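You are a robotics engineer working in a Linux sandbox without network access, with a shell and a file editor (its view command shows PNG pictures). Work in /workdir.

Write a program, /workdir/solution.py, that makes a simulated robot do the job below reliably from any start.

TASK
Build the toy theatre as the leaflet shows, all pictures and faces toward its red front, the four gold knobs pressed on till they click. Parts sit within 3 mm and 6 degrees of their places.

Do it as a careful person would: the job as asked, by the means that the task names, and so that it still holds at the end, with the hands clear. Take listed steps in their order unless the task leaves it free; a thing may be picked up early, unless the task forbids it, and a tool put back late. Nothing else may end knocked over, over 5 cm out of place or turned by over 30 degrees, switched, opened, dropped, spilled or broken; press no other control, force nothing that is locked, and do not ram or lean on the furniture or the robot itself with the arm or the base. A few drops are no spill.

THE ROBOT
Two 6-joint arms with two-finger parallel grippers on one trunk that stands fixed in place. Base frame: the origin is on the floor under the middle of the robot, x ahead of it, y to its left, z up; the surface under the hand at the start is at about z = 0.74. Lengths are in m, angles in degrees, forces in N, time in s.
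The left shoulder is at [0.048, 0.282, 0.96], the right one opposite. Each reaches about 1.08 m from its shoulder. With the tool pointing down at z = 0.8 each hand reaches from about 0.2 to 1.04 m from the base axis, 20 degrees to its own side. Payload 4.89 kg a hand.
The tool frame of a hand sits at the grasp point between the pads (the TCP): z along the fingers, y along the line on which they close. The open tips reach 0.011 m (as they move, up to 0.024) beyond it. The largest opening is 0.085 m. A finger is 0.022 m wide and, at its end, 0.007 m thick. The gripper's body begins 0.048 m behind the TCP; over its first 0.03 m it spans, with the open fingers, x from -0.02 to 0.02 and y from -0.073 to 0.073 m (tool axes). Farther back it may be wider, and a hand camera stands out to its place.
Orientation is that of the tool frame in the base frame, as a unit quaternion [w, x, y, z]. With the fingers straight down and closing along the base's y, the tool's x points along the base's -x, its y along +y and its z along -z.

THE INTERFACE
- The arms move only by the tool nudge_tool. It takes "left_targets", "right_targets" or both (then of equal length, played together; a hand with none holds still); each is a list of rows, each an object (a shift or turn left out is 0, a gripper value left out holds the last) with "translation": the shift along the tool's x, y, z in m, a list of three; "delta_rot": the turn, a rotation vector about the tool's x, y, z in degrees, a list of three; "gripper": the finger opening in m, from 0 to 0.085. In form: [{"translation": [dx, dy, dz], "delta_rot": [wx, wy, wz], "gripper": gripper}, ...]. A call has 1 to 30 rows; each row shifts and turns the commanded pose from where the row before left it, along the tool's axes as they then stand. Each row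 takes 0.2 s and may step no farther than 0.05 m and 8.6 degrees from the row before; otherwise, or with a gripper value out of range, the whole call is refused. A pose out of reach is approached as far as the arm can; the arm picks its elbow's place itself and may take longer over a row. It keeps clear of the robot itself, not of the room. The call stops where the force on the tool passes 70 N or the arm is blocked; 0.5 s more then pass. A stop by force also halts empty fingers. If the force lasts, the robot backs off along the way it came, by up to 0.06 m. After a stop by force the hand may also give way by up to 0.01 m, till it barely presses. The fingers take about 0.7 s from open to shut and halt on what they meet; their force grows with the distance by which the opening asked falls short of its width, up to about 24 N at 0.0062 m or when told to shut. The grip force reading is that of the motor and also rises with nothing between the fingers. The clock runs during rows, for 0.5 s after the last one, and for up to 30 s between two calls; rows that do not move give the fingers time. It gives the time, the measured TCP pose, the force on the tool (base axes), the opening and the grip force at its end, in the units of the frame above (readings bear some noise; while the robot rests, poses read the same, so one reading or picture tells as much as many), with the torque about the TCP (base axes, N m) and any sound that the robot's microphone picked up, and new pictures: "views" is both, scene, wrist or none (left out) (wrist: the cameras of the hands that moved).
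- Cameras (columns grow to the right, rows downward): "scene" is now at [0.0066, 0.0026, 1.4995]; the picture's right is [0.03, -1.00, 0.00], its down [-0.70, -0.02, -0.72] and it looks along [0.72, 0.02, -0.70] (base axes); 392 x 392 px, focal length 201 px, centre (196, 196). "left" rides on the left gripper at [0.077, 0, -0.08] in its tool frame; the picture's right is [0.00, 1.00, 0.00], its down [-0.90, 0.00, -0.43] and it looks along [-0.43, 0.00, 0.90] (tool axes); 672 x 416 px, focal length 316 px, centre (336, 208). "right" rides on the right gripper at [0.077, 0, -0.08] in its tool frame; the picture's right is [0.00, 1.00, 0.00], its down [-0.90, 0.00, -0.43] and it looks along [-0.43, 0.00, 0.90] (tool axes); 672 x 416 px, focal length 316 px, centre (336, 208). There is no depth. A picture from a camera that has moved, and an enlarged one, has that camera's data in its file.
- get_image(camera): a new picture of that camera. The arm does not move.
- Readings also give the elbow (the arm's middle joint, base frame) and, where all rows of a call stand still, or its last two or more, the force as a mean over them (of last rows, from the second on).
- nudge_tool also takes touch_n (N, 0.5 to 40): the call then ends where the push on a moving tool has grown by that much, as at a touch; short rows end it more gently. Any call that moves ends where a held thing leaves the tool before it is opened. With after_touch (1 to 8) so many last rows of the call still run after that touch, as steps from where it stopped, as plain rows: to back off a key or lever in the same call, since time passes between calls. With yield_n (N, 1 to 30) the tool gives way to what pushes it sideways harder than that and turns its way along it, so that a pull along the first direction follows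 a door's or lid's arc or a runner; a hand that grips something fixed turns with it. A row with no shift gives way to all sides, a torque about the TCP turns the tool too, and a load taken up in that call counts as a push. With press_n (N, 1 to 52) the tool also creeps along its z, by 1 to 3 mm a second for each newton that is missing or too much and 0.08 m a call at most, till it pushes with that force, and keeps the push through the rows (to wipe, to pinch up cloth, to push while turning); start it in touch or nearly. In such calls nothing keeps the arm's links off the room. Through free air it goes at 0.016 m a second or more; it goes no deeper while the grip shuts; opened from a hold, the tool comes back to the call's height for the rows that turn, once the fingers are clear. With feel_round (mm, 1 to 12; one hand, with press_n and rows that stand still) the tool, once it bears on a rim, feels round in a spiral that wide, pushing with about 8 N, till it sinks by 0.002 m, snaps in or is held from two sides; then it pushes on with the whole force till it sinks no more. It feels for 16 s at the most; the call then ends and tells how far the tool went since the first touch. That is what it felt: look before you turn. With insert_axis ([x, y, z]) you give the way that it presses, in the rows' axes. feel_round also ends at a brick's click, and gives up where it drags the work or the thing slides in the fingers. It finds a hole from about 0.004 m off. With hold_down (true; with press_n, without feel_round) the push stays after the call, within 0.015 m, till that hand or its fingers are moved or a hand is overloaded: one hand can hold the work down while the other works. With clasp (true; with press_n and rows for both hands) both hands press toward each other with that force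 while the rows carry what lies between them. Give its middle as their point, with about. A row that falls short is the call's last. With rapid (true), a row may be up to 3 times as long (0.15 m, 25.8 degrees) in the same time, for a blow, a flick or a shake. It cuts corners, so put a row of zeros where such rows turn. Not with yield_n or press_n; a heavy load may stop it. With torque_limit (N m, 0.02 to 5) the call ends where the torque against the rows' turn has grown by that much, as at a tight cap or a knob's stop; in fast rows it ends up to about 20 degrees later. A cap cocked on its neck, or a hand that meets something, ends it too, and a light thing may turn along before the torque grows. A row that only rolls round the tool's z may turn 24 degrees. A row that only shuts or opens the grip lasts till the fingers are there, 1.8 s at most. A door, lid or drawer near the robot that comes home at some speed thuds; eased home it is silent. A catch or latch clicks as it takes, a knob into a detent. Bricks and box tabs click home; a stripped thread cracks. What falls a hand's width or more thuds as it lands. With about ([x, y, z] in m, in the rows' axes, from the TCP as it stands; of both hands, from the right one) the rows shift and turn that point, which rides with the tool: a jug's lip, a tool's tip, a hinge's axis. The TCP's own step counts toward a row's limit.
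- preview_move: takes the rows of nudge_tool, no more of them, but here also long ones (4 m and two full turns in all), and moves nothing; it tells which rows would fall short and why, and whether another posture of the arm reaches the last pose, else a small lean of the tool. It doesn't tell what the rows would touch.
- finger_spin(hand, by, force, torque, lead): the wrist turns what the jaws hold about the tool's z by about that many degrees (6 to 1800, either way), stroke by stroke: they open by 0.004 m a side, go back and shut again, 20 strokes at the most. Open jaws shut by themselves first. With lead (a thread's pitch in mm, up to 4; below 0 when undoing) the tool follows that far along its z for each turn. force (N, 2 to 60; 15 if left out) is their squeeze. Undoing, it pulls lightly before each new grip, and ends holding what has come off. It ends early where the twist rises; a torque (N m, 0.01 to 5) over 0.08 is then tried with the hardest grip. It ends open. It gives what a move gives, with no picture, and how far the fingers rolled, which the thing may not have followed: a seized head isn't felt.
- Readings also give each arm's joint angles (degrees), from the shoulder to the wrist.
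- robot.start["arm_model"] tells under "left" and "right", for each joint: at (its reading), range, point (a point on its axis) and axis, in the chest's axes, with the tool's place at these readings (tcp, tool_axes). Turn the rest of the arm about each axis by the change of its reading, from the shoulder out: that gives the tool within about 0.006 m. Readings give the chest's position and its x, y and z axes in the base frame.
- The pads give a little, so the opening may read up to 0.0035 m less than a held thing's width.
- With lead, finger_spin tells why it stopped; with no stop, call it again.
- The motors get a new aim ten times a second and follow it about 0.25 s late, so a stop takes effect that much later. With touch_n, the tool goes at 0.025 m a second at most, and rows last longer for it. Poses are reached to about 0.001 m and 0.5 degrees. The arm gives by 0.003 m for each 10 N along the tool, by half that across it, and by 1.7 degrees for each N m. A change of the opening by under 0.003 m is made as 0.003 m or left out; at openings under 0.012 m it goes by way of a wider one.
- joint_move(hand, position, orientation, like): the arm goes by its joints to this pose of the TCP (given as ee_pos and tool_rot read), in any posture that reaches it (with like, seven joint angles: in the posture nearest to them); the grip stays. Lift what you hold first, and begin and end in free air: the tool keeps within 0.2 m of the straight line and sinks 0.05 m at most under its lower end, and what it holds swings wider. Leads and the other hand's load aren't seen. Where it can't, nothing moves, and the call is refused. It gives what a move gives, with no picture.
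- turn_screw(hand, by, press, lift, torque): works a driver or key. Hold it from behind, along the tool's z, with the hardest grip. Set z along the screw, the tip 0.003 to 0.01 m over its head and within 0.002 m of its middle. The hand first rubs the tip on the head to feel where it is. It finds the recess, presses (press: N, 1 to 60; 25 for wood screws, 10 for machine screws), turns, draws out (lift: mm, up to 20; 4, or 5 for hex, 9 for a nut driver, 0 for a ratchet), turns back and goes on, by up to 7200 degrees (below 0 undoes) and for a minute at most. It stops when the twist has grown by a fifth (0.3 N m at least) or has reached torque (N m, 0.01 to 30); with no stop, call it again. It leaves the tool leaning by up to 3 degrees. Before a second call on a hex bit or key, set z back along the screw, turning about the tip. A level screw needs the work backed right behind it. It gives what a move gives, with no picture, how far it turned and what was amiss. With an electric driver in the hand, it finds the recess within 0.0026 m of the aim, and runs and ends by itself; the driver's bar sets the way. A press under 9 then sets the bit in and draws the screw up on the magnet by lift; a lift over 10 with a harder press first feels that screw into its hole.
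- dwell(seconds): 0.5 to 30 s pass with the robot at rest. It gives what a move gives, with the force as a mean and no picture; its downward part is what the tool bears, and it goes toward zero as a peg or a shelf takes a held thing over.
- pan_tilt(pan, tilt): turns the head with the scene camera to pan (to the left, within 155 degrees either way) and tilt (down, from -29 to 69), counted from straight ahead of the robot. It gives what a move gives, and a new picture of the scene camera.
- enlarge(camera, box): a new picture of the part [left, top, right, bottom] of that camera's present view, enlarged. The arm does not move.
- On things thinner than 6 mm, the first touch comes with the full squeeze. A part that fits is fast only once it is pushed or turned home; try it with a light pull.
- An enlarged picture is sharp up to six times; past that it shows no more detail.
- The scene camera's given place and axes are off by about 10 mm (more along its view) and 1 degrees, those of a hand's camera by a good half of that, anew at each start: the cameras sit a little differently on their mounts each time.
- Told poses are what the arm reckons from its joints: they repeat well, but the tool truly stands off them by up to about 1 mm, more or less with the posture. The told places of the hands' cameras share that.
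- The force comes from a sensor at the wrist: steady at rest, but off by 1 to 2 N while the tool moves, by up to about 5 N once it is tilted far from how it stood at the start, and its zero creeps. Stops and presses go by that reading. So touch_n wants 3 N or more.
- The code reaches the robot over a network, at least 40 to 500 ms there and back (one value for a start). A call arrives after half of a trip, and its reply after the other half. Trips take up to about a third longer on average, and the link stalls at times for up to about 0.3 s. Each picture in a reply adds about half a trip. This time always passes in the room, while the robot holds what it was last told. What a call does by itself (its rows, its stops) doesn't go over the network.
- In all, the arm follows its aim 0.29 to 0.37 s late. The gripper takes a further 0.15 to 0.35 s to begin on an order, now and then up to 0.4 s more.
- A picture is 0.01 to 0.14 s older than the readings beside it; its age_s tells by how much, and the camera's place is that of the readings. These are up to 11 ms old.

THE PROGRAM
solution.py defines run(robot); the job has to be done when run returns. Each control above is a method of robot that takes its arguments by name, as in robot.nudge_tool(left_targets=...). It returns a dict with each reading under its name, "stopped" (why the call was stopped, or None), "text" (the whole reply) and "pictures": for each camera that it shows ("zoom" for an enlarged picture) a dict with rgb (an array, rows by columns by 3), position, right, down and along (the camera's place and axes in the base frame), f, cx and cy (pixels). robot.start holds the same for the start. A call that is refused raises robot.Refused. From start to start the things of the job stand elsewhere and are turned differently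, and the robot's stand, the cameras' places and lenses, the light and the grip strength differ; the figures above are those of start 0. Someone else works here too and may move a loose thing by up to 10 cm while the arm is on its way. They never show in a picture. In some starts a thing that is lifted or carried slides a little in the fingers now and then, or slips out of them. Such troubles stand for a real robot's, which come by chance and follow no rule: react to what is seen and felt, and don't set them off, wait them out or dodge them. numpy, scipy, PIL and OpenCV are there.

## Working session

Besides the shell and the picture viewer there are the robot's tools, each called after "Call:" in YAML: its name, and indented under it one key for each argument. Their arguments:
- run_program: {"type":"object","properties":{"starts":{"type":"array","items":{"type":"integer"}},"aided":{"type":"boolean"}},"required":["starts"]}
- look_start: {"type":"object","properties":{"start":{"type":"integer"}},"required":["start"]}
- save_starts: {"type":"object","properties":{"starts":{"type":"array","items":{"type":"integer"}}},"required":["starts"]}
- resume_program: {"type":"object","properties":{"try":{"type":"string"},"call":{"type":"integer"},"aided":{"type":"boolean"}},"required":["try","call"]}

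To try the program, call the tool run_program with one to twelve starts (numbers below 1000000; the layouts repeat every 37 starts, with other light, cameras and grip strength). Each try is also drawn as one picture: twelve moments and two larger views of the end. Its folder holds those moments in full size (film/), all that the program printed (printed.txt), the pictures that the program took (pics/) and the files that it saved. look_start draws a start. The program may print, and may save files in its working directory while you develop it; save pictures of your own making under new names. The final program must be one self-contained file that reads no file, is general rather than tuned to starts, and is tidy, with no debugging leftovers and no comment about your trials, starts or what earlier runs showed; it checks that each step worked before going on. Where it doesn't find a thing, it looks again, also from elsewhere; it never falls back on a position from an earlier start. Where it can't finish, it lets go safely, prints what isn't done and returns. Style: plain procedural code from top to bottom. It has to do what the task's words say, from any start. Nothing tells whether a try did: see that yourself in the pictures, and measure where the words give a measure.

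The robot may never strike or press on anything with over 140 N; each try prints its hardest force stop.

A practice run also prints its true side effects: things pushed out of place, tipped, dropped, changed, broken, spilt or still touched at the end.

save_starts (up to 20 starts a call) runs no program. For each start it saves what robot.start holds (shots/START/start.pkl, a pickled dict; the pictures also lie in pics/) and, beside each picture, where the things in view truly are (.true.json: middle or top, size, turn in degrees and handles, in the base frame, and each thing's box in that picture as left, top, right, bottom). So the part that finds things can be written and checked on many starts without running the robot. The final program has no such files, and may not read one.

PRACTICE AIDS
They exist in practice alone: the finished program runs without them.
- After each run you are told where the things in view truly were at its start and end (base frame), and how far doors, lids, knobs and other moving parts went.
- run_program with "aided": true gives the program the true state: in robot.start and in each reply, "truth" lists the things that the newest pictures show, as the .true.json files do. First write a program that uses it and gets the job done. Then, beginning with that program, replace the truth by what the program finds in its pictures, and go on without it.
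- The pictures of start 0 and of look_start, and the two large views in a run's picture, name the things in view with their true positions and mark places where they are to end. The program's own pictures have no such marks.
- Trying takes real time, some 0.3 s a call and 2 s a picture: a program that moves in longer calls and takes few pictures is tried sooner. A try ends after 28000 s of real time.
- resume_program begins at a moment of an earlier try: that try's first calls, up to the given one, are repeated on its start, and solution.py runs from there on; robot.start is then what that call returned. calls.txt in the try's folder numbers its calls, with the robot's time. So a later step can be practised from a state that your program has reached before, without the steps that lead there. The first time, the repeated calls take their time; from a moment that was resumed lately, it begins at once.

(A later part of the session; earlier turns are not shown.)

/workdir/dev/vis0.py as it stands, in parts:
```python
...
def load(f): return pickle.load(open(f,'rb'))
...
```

```bash
cd /workdir; cat src/b_arm.py; cat src/c_vision.py; cat dev/e10.py
```

```text
# ---------------------------------------------------------------- the arms and what they may touch

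TRAVEL_GAP = 0.012
TRAVEL_FLOOR = TABLE + 0.08
gripper_shapes = {}


def fingertip(opening):
    """How far the tips reach beyond the TCP, from the finger's linkage."""
    return (math.sqrt(57.5 ** 2 - (opening * 500 - 5.5) ** 2) - 33) / 1000


def gripper(opening):
    width = round(opening * 1000)
    if width not in gripper_shapes:
        y, tip, shut = width / 2, fingertip(width / 1000) * 1000, 1 - width / 85
        solids = [box((-20, 20), (-42, 42), (-104, -48), DARK), lathe([(39, -242), (39, -100)], DARK, sides=12),
                  box((-56, -36), (-18, 18), (-122, -83), DARK), box((36, 108), (-25, 25), (-128, -72), DARK)]
        knuckle = [(y + 1, tip - 39), (y + 13, tip - 41), (y + 31, tip - 47), (68 - 6 * shut, 24 * shut - 88),
                   (40, -100), (8, -78)]
        for side, x in itertools.product((-1, 1), [(-1, 1)]):
            solids += [solid([(i * a, side * b, tip - c) for i in x for a, c in ((8, 0), (11, 3), (11, 38))
                              for b in (y, y + 7.5)], DARK),
                       box((-8, 8), (side * (y + 7), side * (y + 13)), (tip - 42, tip - 6), DARK),
                       solid([(i * 14, side * b, c) for i in x for b, c in knuckle], DARK),
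                       solid([(i * 19.5, side * (b + j), c) for i in x for j in (-6, 6)
                              for b, c in ((y + 7.7, tip - 39), (13, -80))], DARK)]
        corners = np.concatenate([s["corners"] for s in solids])
        gripper_shapes[width] = {"solids": solids, "corners": corners, "middle": np.array([0, 0, -0.1]), "radius": 0.17}
    return gripper_shapes[width]


def shoulder(hand):
    return np.array([0.06, 0.42 * hands[hand]["side"], 0.96])


def posture(hand, tool):
    """Reach to spare (below 0: not reached), the tool's roll counted through, and balls round the links."""
    side, axis = hands[hand]["side"], tool[:3, 2]
    wrist = tool[:3, 3] - 0.242 * axis - shoulder(hand)
    out = math.hypot(wrist[0], wrist[1])
    if out < 0.2:
        return out - 0.21, 0.0, None
    swing = math.atan2(wrist[1], wrist[0]) + side * math.asin(0.134 / out)
    ahead, left = np.array([math.cos(swing), math.sin(swing), 0]), np.array([-math.sin(swing), math.cos(swing), 0])
    pitch = math.atan2(-axis @ ahead, -axis[2])
    last = ahead * math.cos(pitch) - np.array([0, 0, math.sin(pitch)])
    bend = wrist - 0.1 * last
    u, v = bend @ ahead, bend[2]
    span = math.hypot(u, v)
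    roll = math.degrees(math.atan2(tool[:3, 1] @ -last, tool[:3, 0] @ -last))
    if not 0.25 < span < 0.817 or abs(axis @ left) > 0.94 or abs(roll) > 170 or math.degrees(pitch) > 60:
        return min(0.817 - span, -0.001), 0.0, None
    raised = math.atan2(v, u) + math.acos((span ** 2 + 0.425 ** 2 - 0.392 ** 2) / (2 * span * 0.425))
    elbow = 0.425 * (ahead * math.cos(raised) + np.array([0, 0, math.sin(raised)]))
    forearm = u * ahead + np.array([0, 0, v])
    balls = [(wrist, 0.06), (bend, 0.06), (forearm, 0.06), ((bend + forearm) / 2, 0.05), (elbow, 0.06)]
    balls += [(elbow + k * (forearm - elbow), 0.045) for k in (0.2, 0.4, 0.6, 0.8)]
    balls += [(wrist + k * axis, 0.045) for k in (0.06, 0.12)]
    return 0.817 - span, math.degrees(swing) + roll, np.array([(*(c + shoulder(hand)), r) for c, r in balls])


def reaches(hand, tool, spare=0.006):
    return posture(hand, tool)[0] >= spare


def drawn_in(hand, tool, most=0.2):
    """The same pose, drawn toward the shoulder as far as it takes to reach it."""
    way = shoulder(hand) - tool[:3, 3]
    for distance in np.arange(0, most, 0.01):
        nearer = shift(*way[:2] / length(way[:2]) * distance) @ tool
        if reaches(hand, nearer, 0.012):
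            return nearer
    return tool


def other(hand):
    return "left" if hand == "right" else "right"


def obstacles(hand, without=()):
    """Points on all things, and balls round the other arm."""
    idle = hands[other(hand)]
    points = [carry(pose_of(name), shape_of(name)["cloud"]) for name in things
              if name not in without and name != hands[hand].get("load")]
    balls = posture(other(hand), idle["tool"])[2]
    grip = [(*carry(idle["tool"], np.array(c) / 1000), r) for c, r in
            (((0, 0, -10), 0.05), ((0, 0, -70), 0.075), ((75, 0, -100), 0.045))]
    return {"points": np.concatenate([np.zeros((0, 3)), *points]),
            "arm": np.array(grip) if balls is None else np.concatenate([balls, grip])}


def gap(form, pose, points):
    """How far the nearest of the points is from a shape, counted up to 0.03 m."""
    points = points[length(points - carry(pose, form["middle"])) < form["radius"] + 0.03]
    points = carry(inverse(pose), points)
    least = 0.03
    for piece in form["solids"]:
        near = points[(np.abs(points - piece["middle"]) < np.ptp(piece["corners"], axis=0) / 2 + least).all(1)]
        if len(near):
            least = min(least, (near @ piece["planes"][:, :3].T + piece["planes"][:, 3]).max(1).min())
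    return least


def clearance(hand, tool, opening, around, load=None):
    """The least gap of arm, gripper and load (its shape and pose in the tool) to anything."""
    balls = posture(hand, tool)[2]
    if balls is None:
        return -1.0
    bodies = [(gripper(opening), tool)] + ([(load[0], tool @ load[1])] if load else [])
    corners = np.concatenate([carry(pose, form["corners"]) for form, pose in bodies])
    gaps = [corners[:, 2].min() - TABLE, (balls[:, 2] - balls[:, 3]).min() - TABLE - 0.01]
    for wall in link["walls"]:
        gaps += [(corners @ wall[:3]).min() + wall[3], (balls[:, :3] @ wall[:3] - balls[:, 3]).min() + wall[3]]
    own = np.concatenate([balls, [(*carry(tool, np.array([0.02, 0, -0.06])), 0.1)]])
    gaps.append((length(own[:, None, :3] - around["arm"][:, :3]) - own[:, 3:] - around["arm"][:, 3]).min() - 0.02)
    high = around["points"][around["points"][:, 2] > (balls[:, 2] - balls[:, 3]).min() - 0.04]
    if len(high):
        gaps.append((length(high[:, None] - balls[:, :3]) - balls[:, 3]).min() - 0.01)
    if load:
        gaps.append(gap(*bodies[1], around["arm"][:, :3]) if min(gaps) > 0 else -1.0)
    if min(gaps) > 0:
        gaps += [gap(form, pose, around["points"]) for form, pose in bodies]
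    return min(gaps)


def load_of(hand):
    name = hands[hand].get("load")
    return (shape_of(name), hands[hand]["hold"]) if name else None


def lowest(tool, opening, load=None):
    low = carry(tool, gripper(opening)["corners"])[:, 2].min()
    return min(low, carry(tool @ load[1], load[0]["corners"])[:, 2].min()) if load else low


# ---------------------------------------------------------------- moving

def note(reply):
    """Takes over the readings of a reply; what a hand holds goes with it."""
    for hand, state in hands.items():
        w, x, y, z = reply[hand + "_tool_rot"]
        state["tool"] = shift(*reply[hand + "_ee_pos"])
        state["tool"][:3, :3] = Rotation.from_quat([x, y, z, w]).as_matrix()
        state["opening"] = min(max(reply[hand + "_gripper_width"], 0.0), 0.085)
        state["force"] = np.array(reply[hand + "_contact_force"])
        if state.get("load"):
            relocate(state["load"], state["tool"] @ state["hold"])
    return reply


def send(hand, rows, **options):
    """Runs rows on one hand and tells why they were stopped, if they were."""
    for first in range(0, len(rows), 30):
        reply = note(link["robot"].nudge_tool(**{hand + "_targets": rows[first:first + 30]}, **options))
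        link["heard"] = link.get("heard", "") + "".join(line for line in reply["text"].splitlines() if "heard" in line)
        if reply["stopped"]:
            return reply["stopped"]
    return None


def rows_along(poses):
    steps = [inverse(a) @ b for a, b in zip(poses, poses[1:])]
    return [{"translation": step[:3, 3].tolist(), "delta_rot": rotation_of(step).tolist()} for step in steps]


def coordinates(hand, tool):
    """Place, lean and roll: moving straight in these never turns the wrist through its stop."""
    axis = tool[:3, 2]
    lean = np.array([axis[1], -axis[0]])
    lean *= math.degrees(math.acos(min(1.0, -axis[2]))) / max(length(lean), 1e-9)
    roll, counted = heading(inverse(turn(*lean)) @ tool @ DOWN), posture(hand, tool)[1]
    return np.array([*tool[:3, 3], *lean, counted + wrap(roll - counted)])


def tool_at(c):
    return shift(*c[:3]) @ turn(*c[3:5]) @ turn(z=c[5]) @ DOWN


def between(a, b, step, degrees):
    count = int(max(length(b[:3] - a[:3]) / step, (length(b[3:5] - a[3:5]) + abs(b[5] - a[5])) / degrees)) + 1
    return [tool_at(a + (b - a) * k / count) for k in range(1, count + 1)]


def glide(hand, *stops, step=0.04, **options):
    """Moves straight from stop to stop, resting briefly at each corner."""
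    here, rows = hands[hand]["tool"], []
    for stop in stops:
        rows += [{}] * (2 if rows else 0)
        rows += rows_along([here, *between(coordinates(hand, here), coordinates(hand, stop), step, 8)])
        here = stop
    return send(hand, rows, **options)


def route(hand, goal):
    """Stops that lead to the goal clear of everything, or None."""
    start, opening, load, around = hands[hand]["tool"], hands[hand]["opening"], load_of(hand), obstacles(hand)
    if not reaches(hand, goal, 0.003):
        return None
    room = min(TRAVEL_GAP, *[clearance(hand, pose, opening, around, load) for pose in (start, goal)]) - 0.002
    floor = min(TRAVEL_FLOOR, *[lowest(pose, opening, load) for pose in (start, goal)]) - 0.002

    def free(pose):
        afar = min(length(pose[:2, 3] - end[:2, 3]) for end in (start, goal)) > 0.05
        return (lowest(pose, opening, load) > (TRAVEL_FLOOR - 0.002 if afar else floor)
                and clearance(hand, pose, opening, around, load) > (TRAVEL_GAP - 0.002 if afar else room))

    for attempt in range(120):
        top = max(start[2, 3], goal[2, 3]) + 0.025 * ((attempt - 1) % 8)
        stops = [shift(*chance.normal(0, 0.06 * (attempt > 8), 2), top - end[2, 3]) @ end for end in (start, goal)]
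        stops = [*([drawn_in(hand, stop) for stop in stops] if attempt else []), goal]
        stops = [b for a, b in zip([start, *stops], stops) if b is goal or np.abs(a - b).max() > 0.002]
        ends = [coordinates(hand, pose) for pose in (start, *stops)]
        if all(reaches(hand, stop, 0.003) for stop in stops) and all(
                free(pose) for a, b in zip(ends, ends[1:]) for pose in between(a, b, 0.015, 7)):
            return stops
    return None


def travel(hand, goal):
    stops = route(hand, goal)
    if stops is None:
        raise RuntimeError(f"no free way for the {hand} hand")
    stopped = glide(hand, *stops)
    if stopped or length(hands[hand]["tool"][:3, 3] - goal[:3, 3]) > 0.006:
        raise RuntimeError(stopped or f"the {hand} hand fell short")


def fingers(hand, opening):
    if opening == 0 or abs(opening - hands[hand]["opening"]) > 0.002:
        send(hand, [{"gripper": opening}])


def view_from(target, distance, bearing, slant):
    """The tool pose whose camera sees the target, clear of the fingers, along that bearing and slant."""
    tool = turn(z=bearing) @ turn(y=17 - slant) @ DOWN
    sight = tool[:3, :3] @ np.array([-math.sin(math.radians(17)), 0, math.cos(math.radians(17))])
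    return shift(*(target - distance * sight - tool[:3, :3] @ np.array([0.077, 0, -0.08]))) @ tool


# ---------------------------------------------------------------- pictures

def project(view, points):
    local = (points - view["camera"][:3, 3]) @ view["camera"][:3, :3]
    return local[..., :2] / np.maximum(local[..., 2:], 0.01) * view["f"] + view["centre"]


def rays_through(view, pixels):
    rays = np.concatenate([(pixels - view["centre"]) / view["f"], np.ones((len(pixels), 1))], 1)
    return rays / length(rays)[:, None] @ view["camera"][:3, :3].T


def in_frame(view, pixels, border=0):
    return ((pixels >= border) & (pixels <= np.array(view["image"].shape[1::-1]) - 1 - border)).all(-1)


def lookup(field, pixels):
    rows, columns = field.shape[:2]
    return field[np.clip(pixels[..., 1] + 0.5, 0, rows - 1).astype(int),
                 np.clip(pixels[..., 0] + 0.5, 0, columns - 1).astype(int)]


def photo(hand, target=None, size=0.0):
    """A picture of a hand's camera; with a target, enlarged to that size (m) round it."""
    state = hands[hand]
    if target is None:
        picture = link["robot"].get_image(camera=hand)["pictures"][hand]
    else:
        whole, lens = np.array(state["frame"]), state["lens"]
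        view = {"camera": state["tool"] @ state["mount"] @ state["true"], "f": lens[0], "centre": lens[1:]}
        half = whole / 2 * np.clip(size * lens[0] / length(target - view["camera"][:3, 3]) / whole[1], 1 / 6, 1)
        middle = np.clip(project(view, target), half, whole - half)
        corners = [*np.floor(middle - half).tolist(), *np.floor(middle + half).tolist()]
        picture = link["robot"].enlarge(camera=hand, box=corners)["pictures"]["zoom"]
    return view_of(hand, picture)


def view_of(hand, picture):
    told = shift(*picture["position"])
    told[:3, :3] = Rotation.from_matrix(np.array([picture[k] for k in ("right", "down", "along")]).T).as_matrix()
    return {"hand": hand, "told": told, "camera": told @ hands[hand]["true"], "f": picture["f"],
            "centre": np.array([picture["cx"], picture["cy"]]) - 0.5, "image": np.array(picture["rgb"]),
            "grippers": [(gripper(state["opening"]), state["tool"]) for state in hands.values()]}


import pickle
def run(robot):
    link["robot"]=robot; link["walls"]=[np.array([0,1,0,0.53])]; note(robot.start); out=[]
    for hand,state in hands.items():
        state["true"]=np.eye(4); p=robot.start["pictures"][hand]; v=view_of(hand,p)
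        state["mount"]=inverse(state["tool"])@v["told"]; state["frame"]=p["rgb"].shape[1::-1]; state["lens"]=np.array([p["f"],p["cx"],p["cy"]])
    truth={}
    def take(hand,tag):
        r=robot.get_image(camera=hand); v=view_of(hand,r["pictures"][hand]); v["tag"]=tag
        v["grippers"]=[(s["opening"],s["tool"]) for s in hands.values()]; out.append(v)
        for t in r["truth"]: truth[(t["name"],tuple(t["centre"]))]=t
    for hand,state in hands.items():
        fingers(hand,0); glide(hand,shift(z=1.10-state["tool"][2,3])@state["tool"],shift(0.42,0.22*state["side"],1.10)@turn(y=10)@DOWN)
    for x,lean in ((0.42,10),(0.60,5),(0.78,0)):
        for hand,state in hands.items():
            glide(hand,shift(x,0.22*state["side"],1.10)@turn(y=lean)@DOWN); take(hand,'survey')
    for hand,state in hands.items(): glide(hand,shift(0.45,0.3*state["side"],1.10)@DOWN)
    st=[t for t in truth.values() if t["name"]=="theatre stage"][0]
    things["stage"]={"pose":shift(*st["centre"][:2],TABLE)@turn(z=st["yaw"])}
    things["leaflet"]={"pose":shift(st["centre"][0]+0.13,0.04,TABLE)@turn(z=-90)}
    for hand,state in hands.items():
        s=state["side"]
        for bearing,slant in ((-s*30,35),(s*60,15),(-s*30,5),(-s*120,15)):
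            T=drawn_in(hand,view_from(middle_of("stage"),0.31,bearing,slant))
            try: travel(hand,T); take(hand,'cal')
            except RuntimeError as e: print(hand,bearing,e)
        travel(hand,shift(0.45,0.3*s,1.10)@DOWN)
    pickle.dump({"views":out,"truth":list(truth.values())},open("data.pkl","wb"))
```

View /workdir/start0/pics/000_scene.png

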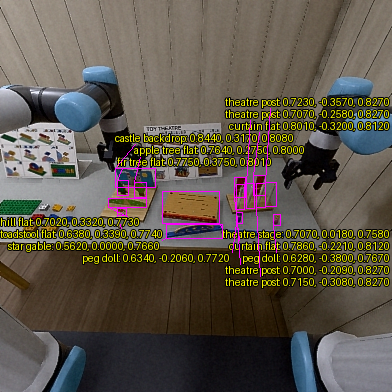

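```bash
cd /workdir; cat dev/t13.py; cat dev/mont.py; ls runs; ls runs/013_start0 shots shots/0; python3 -c "
import pickle
d=pickle.load(open('runs/013_start0/data.pkl','rb'))
for t in d['truth']: print({k:v for k,v in t.items() if k!='box'})
"
```

```text
import pickle,cv2,numpy as np,sys
d=pickle.load(open(sys.argv[1]+'/data.pkl','rb'))
ims=[cv2.resize(v['image'],None,fx=.6,fy=.6,interpolation=cv2.INTER_AREA) for v in d['views']]
while len(ims)%4: ims.append(ims[0]*0)
cv2.imwrite('../pics/m.png',np.vstack([np.hstack(ims[i:i+4]) for i in range(0,len(ims),4)])[:,:,::-1])
import sys, cv2, numpy as np
# mont.py out cols scale files...
out,cols,sc=sys.argv[1],int(sys.argv[2]),float(sys.argv[3]); ims=[]
for f in sys.argv[4:]:
    m=cv2.imread(f); m=cv2.resize(m,None,fx=sc,fy=sc,interpolation=cv2.INTER_AREA if sc<1 else cv2.INTER_CUBIC)
    cv2.putText(m,f.split('/')[-1][:-4],(3,12),0,0.45,(0,255,255),1); ims.append(m)
h=max(m.shape[0] for m in ims); w=max(m.shape[1] for m in ims); rows=-(-len(ims)//cols)
W=np.zeros((rows*h,cols*w,3),np.uint8)
for i,m in enumerate(ims): W[i//cols*h:i//cols*h+m.shape[0],i%cols*w:i%cols*w+m.shape[1]]=m
cv2.imwrite(out,W)
002_start1
003_start0
004_start0
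005_start0
006_start0
007_start1
008_start1
009_start1
010_start0
011_start0
012_start12
012_start16
012_start2
012_start6
013_start0
013_start1
013_start12
013_start13
013_start14
013_start16
013_start18
013_start2
013_start3
013_start6
013_start7
013_start9
runs/013_start0:
calls.txt
data.pkl
film
film.png
pics
printed.txt
solution.py

shots:
0
1
10
11
12
13
14
15
16
17
18
19
2
3
4
5
6
7
8
9

shots/0:
pics
start.pkl
{'name': 'theatre stage', 'centre': [0.707, 0.018, 0.758], 'size': [0.26, 0.16, 0.036], 'yaw': -96.0, 'tilt': 0, 'foot_top_z': [0.74, 0.776]}
{'name': 'toadstool flat', 'centre': [0.638, 0.339, 0.774], 'size': [0.038, 0.004, 0.055], 'yaw': -96.0, 'tilt': 0, 'foot_top_z': [0.746, 0.801]}
{'name': 'hill flat', 'centre': [0.702, 0.332, 0.773], 'size': [0.19, 0.004, 0.054], 'yaw': -96.0, 'tilt': 0, 'foot_top_z': [0.746, 0.8]}
{'name': 'fir tree flat', 'centre': [0.775, 0.375, 0.801], 'size': [0.056, 0.004, 0.11], 'yaw': -96.0, 'tilt': 2, 'foot_top_z': [0.746, 0.857]}
{'name': 'apple tree flat', 'centre': [0.764, 0.275, 0.8], 'size': [0.056, 0.004, 0.108], 'yaw': -96.0, 'tilt': 3, 'foot_top_z': [0.746, 0.854]}
{'name': 'castle backdrop', 'centre': [0.844, 0.317, 0.808], 'size': [0.19, 0.004, 0.124], 'yaw': -96.0, 'tilt': 3, 'foot_top_z': [0.746, 0.87]}
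{'name': 'curtain flat', 'centre': [0.786, -0.221, 0.812], 'size': [0.04, 0.004, 0.132], 'yaw': -81.0, 'tilt': 3, 'foot_top_z': [0.746, 0.878]}
{'name': 'curtain flat', 'centre': [0.801, -0.32, 0.812], 'size': [0.04, 0.004, 0.132], 'yaw': -81.0, 'tilt': 3, 'foot_top_z': [0.746, 0.878]}
{'name': 'peg doll', 'centre': [0.628, -0.38, 0.767], 'size': [0.024, 0.024, 0.055], 'yaw': -161.0, 'tilt': 0, 'foot_top_z': [0.74, 0.795]}
{'name': 'peg doll', 'centre': [0.634, -0.206, 0.772], 'size': [0.024, 0.024, 0.064], 'yaw': -160.0, 'tilt': 0, 'foot_top_z': [0.74, 0.804]}
{'name': 'peg doll', 'centre': [0.87, -0.342, 0.766], 'size': [0.024, 0.024, 0.052], 'yaw': -72.0, 'tilt': 0, 'foot_top_z': [0.74, 0.792]}
{'name': 'theatre post', 'centre': [0.7, -0.209, 0.827], 'size': [0.014, 0.014, 0.163], 'yaw': -81.0, 'tilt': 0, 'foot_top_z': [0.746, 0.909]}
{'name': 'theatre post', 'centre': [0.707, -0.258, 0.827], 'size': [0.014, 0.014, 0.163], 'yaw': -81.0, 'tilt': 0, 'foot_top_z': [0.746, 0.909]}
{'name': 'theatre post', 'centre': [0.715, -0.308, 0.827], 'size': [0.014, 0.014, 0.163], 'yaw': -81.0, 'tilt': 0, 'foot_top_z': [0.746, 0.909]}
{'name': 'theatre post', 'centre': [0.723, -0.357, 0.827], 'size': [0.014, 0.014, 0.163], 'yaw': -81.0, 'tilt': 0, 'foot_top_z': [0.746, 0.909]}
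{'name': 'star gable', 'centre': [0.562, 0.0, 0.766], 'size': [0.254, 0.022, 0.052], 'yaw': -79.0, 'tilt': 0, 'foot_top_z': [0.74, 0.792]}
{'name': 'back bar', 'centre': [0.561, -0.272, 0.745], 'size': [0.254, 0.022, 0.01], 'yaw': -91.0, 'tilt': 0, 'foot_top_z': [0.74, 0.75]}
```

```bash
cd /workdir/dev; python3 t13.py ../runs/013_start0; python3 -c "
import pickle,cv2
d=pickle.load(open('../runs/013_start0/data.pkl','rb'))
import numpy as np
cv2.imwrite('../pics/m2.png',np.vstack([np.hstack([d['views'][i]['image'] for i in r]) for r in ((2,3),(6,8))])[:,:,::-1])
"; ls ../pics | head -80
```

```text
all0.png
all1.png
leaf4.png
m.png
m2.png
three.png
```

View /workdir/pics/m.png

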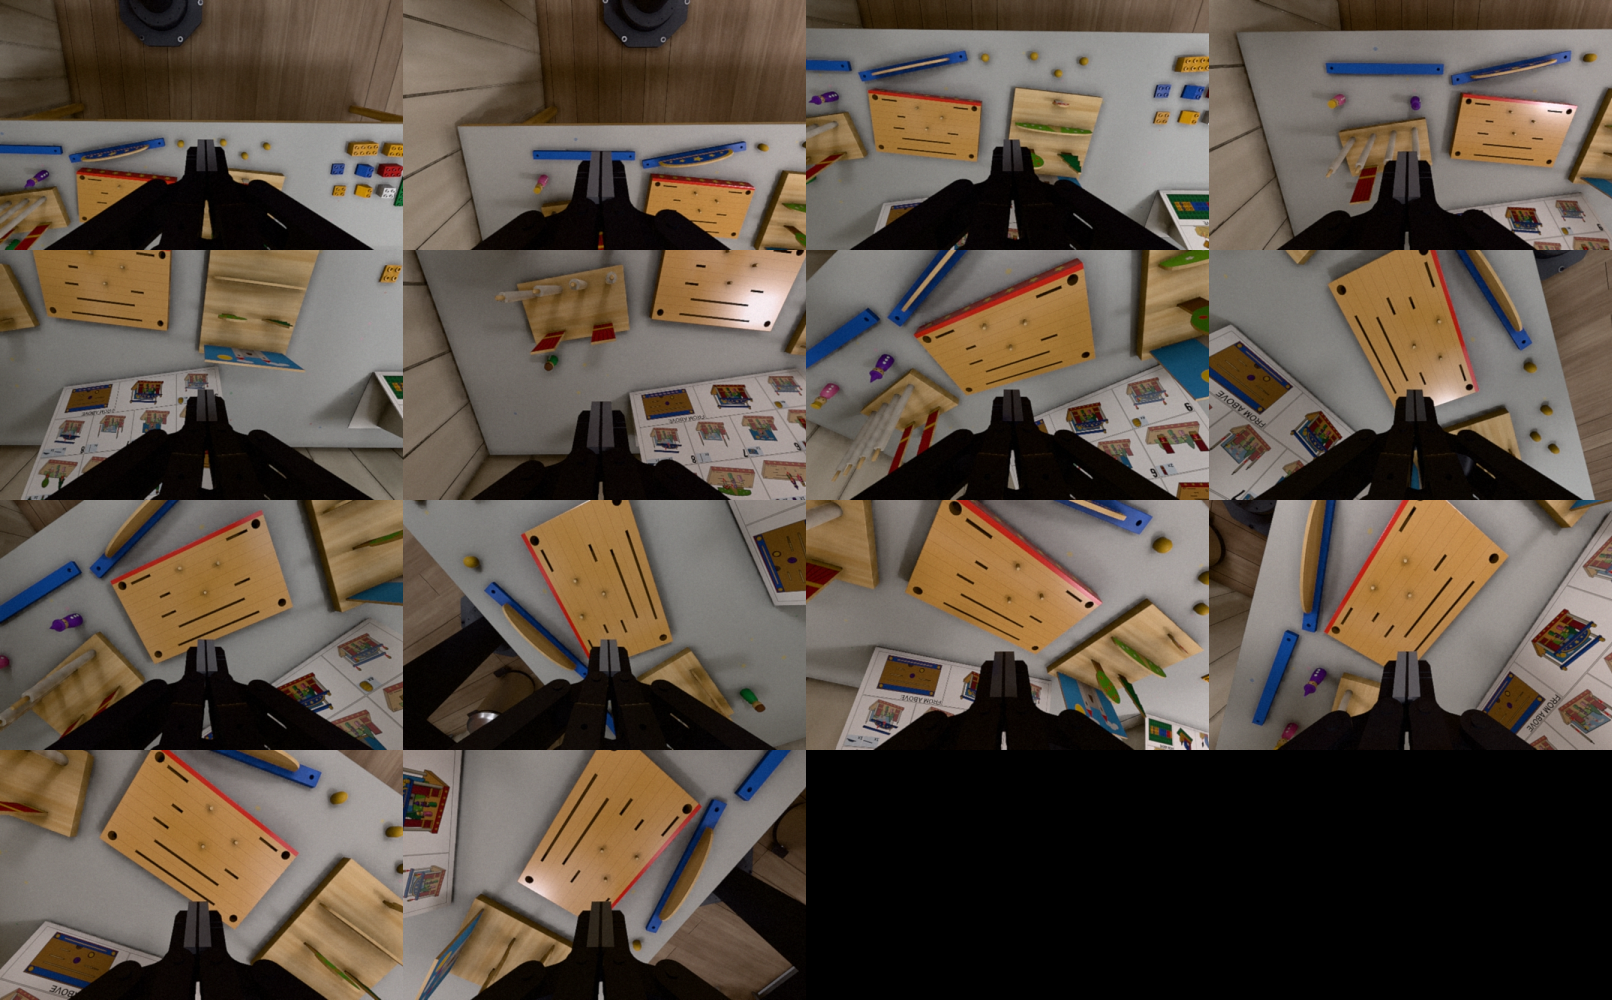

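View /workdir/pics/m2.png

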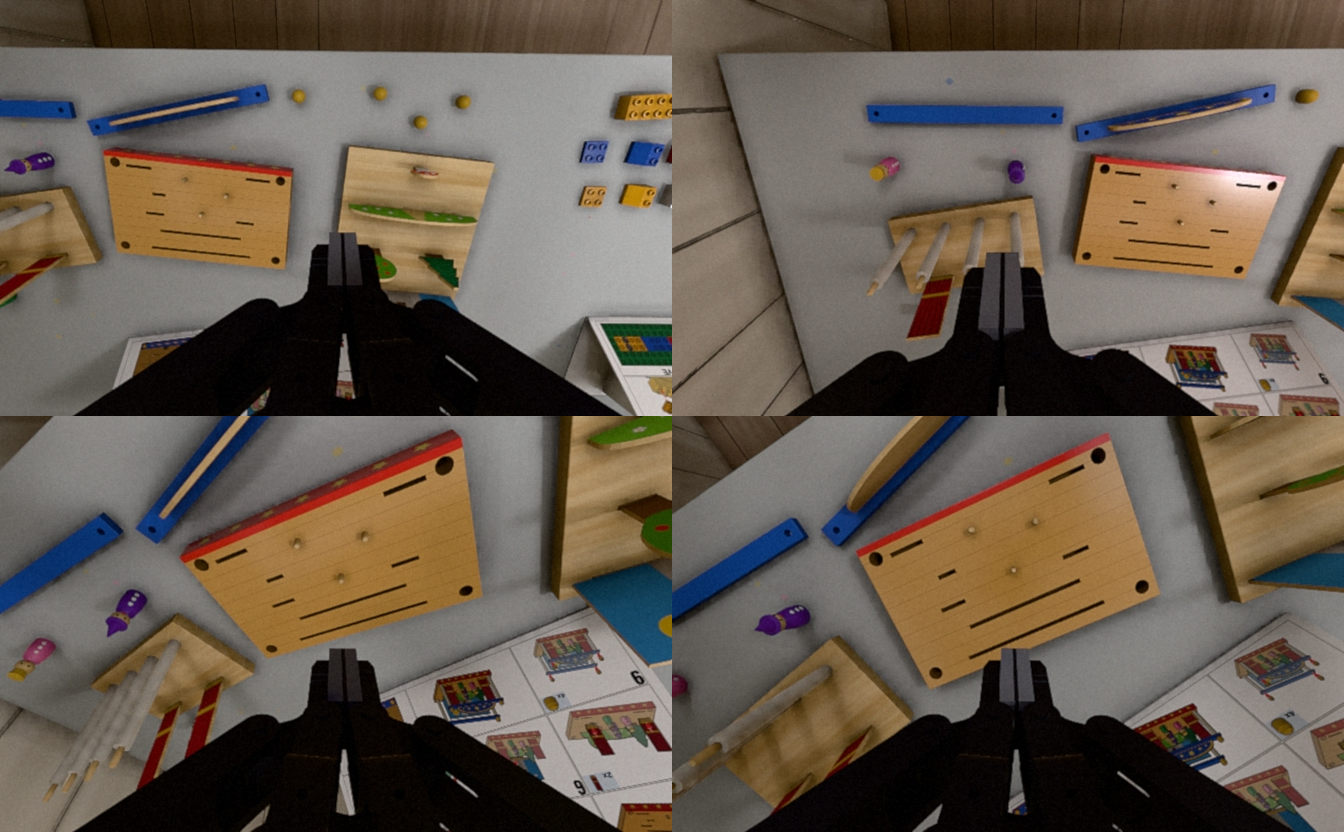

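```bash
cd /workdir/dev; cat lay.py | head -40; python3 - <<'E'
import json,glob
for s in range(20):
    T={}
    for f in glob.glob(f'../shots/{s}/pics/*.true.json'):
        d=json.load(open(f))
        for t in (d if isinstance(d,list) else d.get('things',d.get('truth'))): T[(t['name'],tuple(t['centre']))]=t
    o=f'{s:2d} '
    for n,sh in (('theatre stage','S'),('hill flat','H'),('theatre post','P'),('star gable','G'),('back bar','B'),('peg doll','D'),('post knob','K')):
        L=[t for t in T.values() if t['name']==n]
        if n=='theatre post': L=L[:1]
        o+=sh+' '+' '.join(f"({t['centre'][0]*100:.0f},{t['centre'][1]*100:.0f}"+(f",{t['yaw']:.0f})" if sh in 'SHPGB' else ')') for t in L)+' '
    print(o)
E
```

```text
from vis0 import *
def things(s):
    th={}
    for c in ['scene','left','right']:
        for t in json.load(open(f'/workdir/shots/{s}/pics/000_{c}.true.json'))['things']: th[(t['name'],tuple(t['centre']))]=t
    return list(th.values())
def by(s,n): return [t for t in things(s) if t['name']==n]
 0 S (71,2,-96) H (70,33,-96) P (70,-21,-81) G (56,0,-79) B  D (63,-38) (63,-21) (87,-34) K  
 1 S (80,1,0) H (76,30,-96) P (76,-24,-94) G (58,-2,-94) B  D (83,-15) (68,-25) (73,-11) K  
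 2 S (89,5,94) H (83,32,-97) P (92,-20,-95) G (72,-2,65) B  D (76,-28) (83,-33) (91,-14) K  
 3 S (84,-0,177) H (81,34,-87) P (84,-19,-85) G (65,2,-99) B  D (72,-45) (79,-41) (88,-43) K  
 4 S (77,3,-91) H (71,36,-96) P (78,-20,-92) G (54,2,81) B  D (61,-5) (53,-28) (73,-44) K  
 5 S (70,5,-91) H (68,30,-90) P (74,-16,-116) G (55,4,-90) B (53,-24,98) D (83,-4) K (59,46) 
 6 S (55,1,-83) H (50,34,-97) P (48,-21,-90) G (39,3,-91) B  D (76,-35) (35,-44) (37,-29) K  
 7 S (89,3,102) H (85,31,-93) P (89,-20,-110) G (71,4,-103) B (76,-31,-90) D (72,-24) (86,-43) K  
 8 S (80,2,-81) H (79,31,-96) P (88,-19,-88) G (67,2,-92) B  D (78,-17) (65,-20) (95,-8) K  
 9 S (57,2,-111) H (49,35,-107) P (48,-24,-69) G (35,2,-96) B  D (78,-30) (41,-0) (34,-27) K  
10 S (85,7,4) H (79,36,-104) P (84,-23,-110) G (64,7,-71) B  D (82,-14) (94,-9) (76,-16) K  
11 S (85,1,175) H (81,28,-102) P (74,-23,-88) G (67,-4,-91) B  D (89,-16) (76,-12) (59,-13) K  
12 S (85,2,-121) H (79,33,-96) P (84,-20,-84) G (67,5,-92) B  D (105,-29) (62,-9) (75,-35) K  
13 S (79,-3,4) H (74,26,-84) P (76,-21,-77) G (60,-3,-89) B  D (58,-29) (74,-47) (69,-49) K  
14 S (78,-9,-92) H (76,20,-83) P (75,-37,-64) G (60,-4,-93) B  D (96,-9) (68,-30) (66,-9) K  
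15 S (74,8,-180) H (71,33,-97) P (78,-17,-120) G (56,-0,-81) B  D (73,-48) (81,-43) (62,-35) K  
16 S (88,-5,-4) H (85,28,-103) P (90,-21,-78) G (69,-21,90) B  D (90,7) (103,-44) (78,-18) K  
17 S (77,2,-142) H (76,34,-96) P (83,-20,-94) G (56,-11,85) B  D (68,-25) (75,-19) (71,-32) K  
18 S (89,2,-180) H (84,33,-87) P (88,-20,-99) G (72,2,-92) B  D (88,-43) (74,-16) (67,-16) K  
19 S (78,-3,-101) H (72,29,-93) P (79,-28,-92) G (58,0,-118) B  D (73,-43) (69,-28) (59,-17) K  
```

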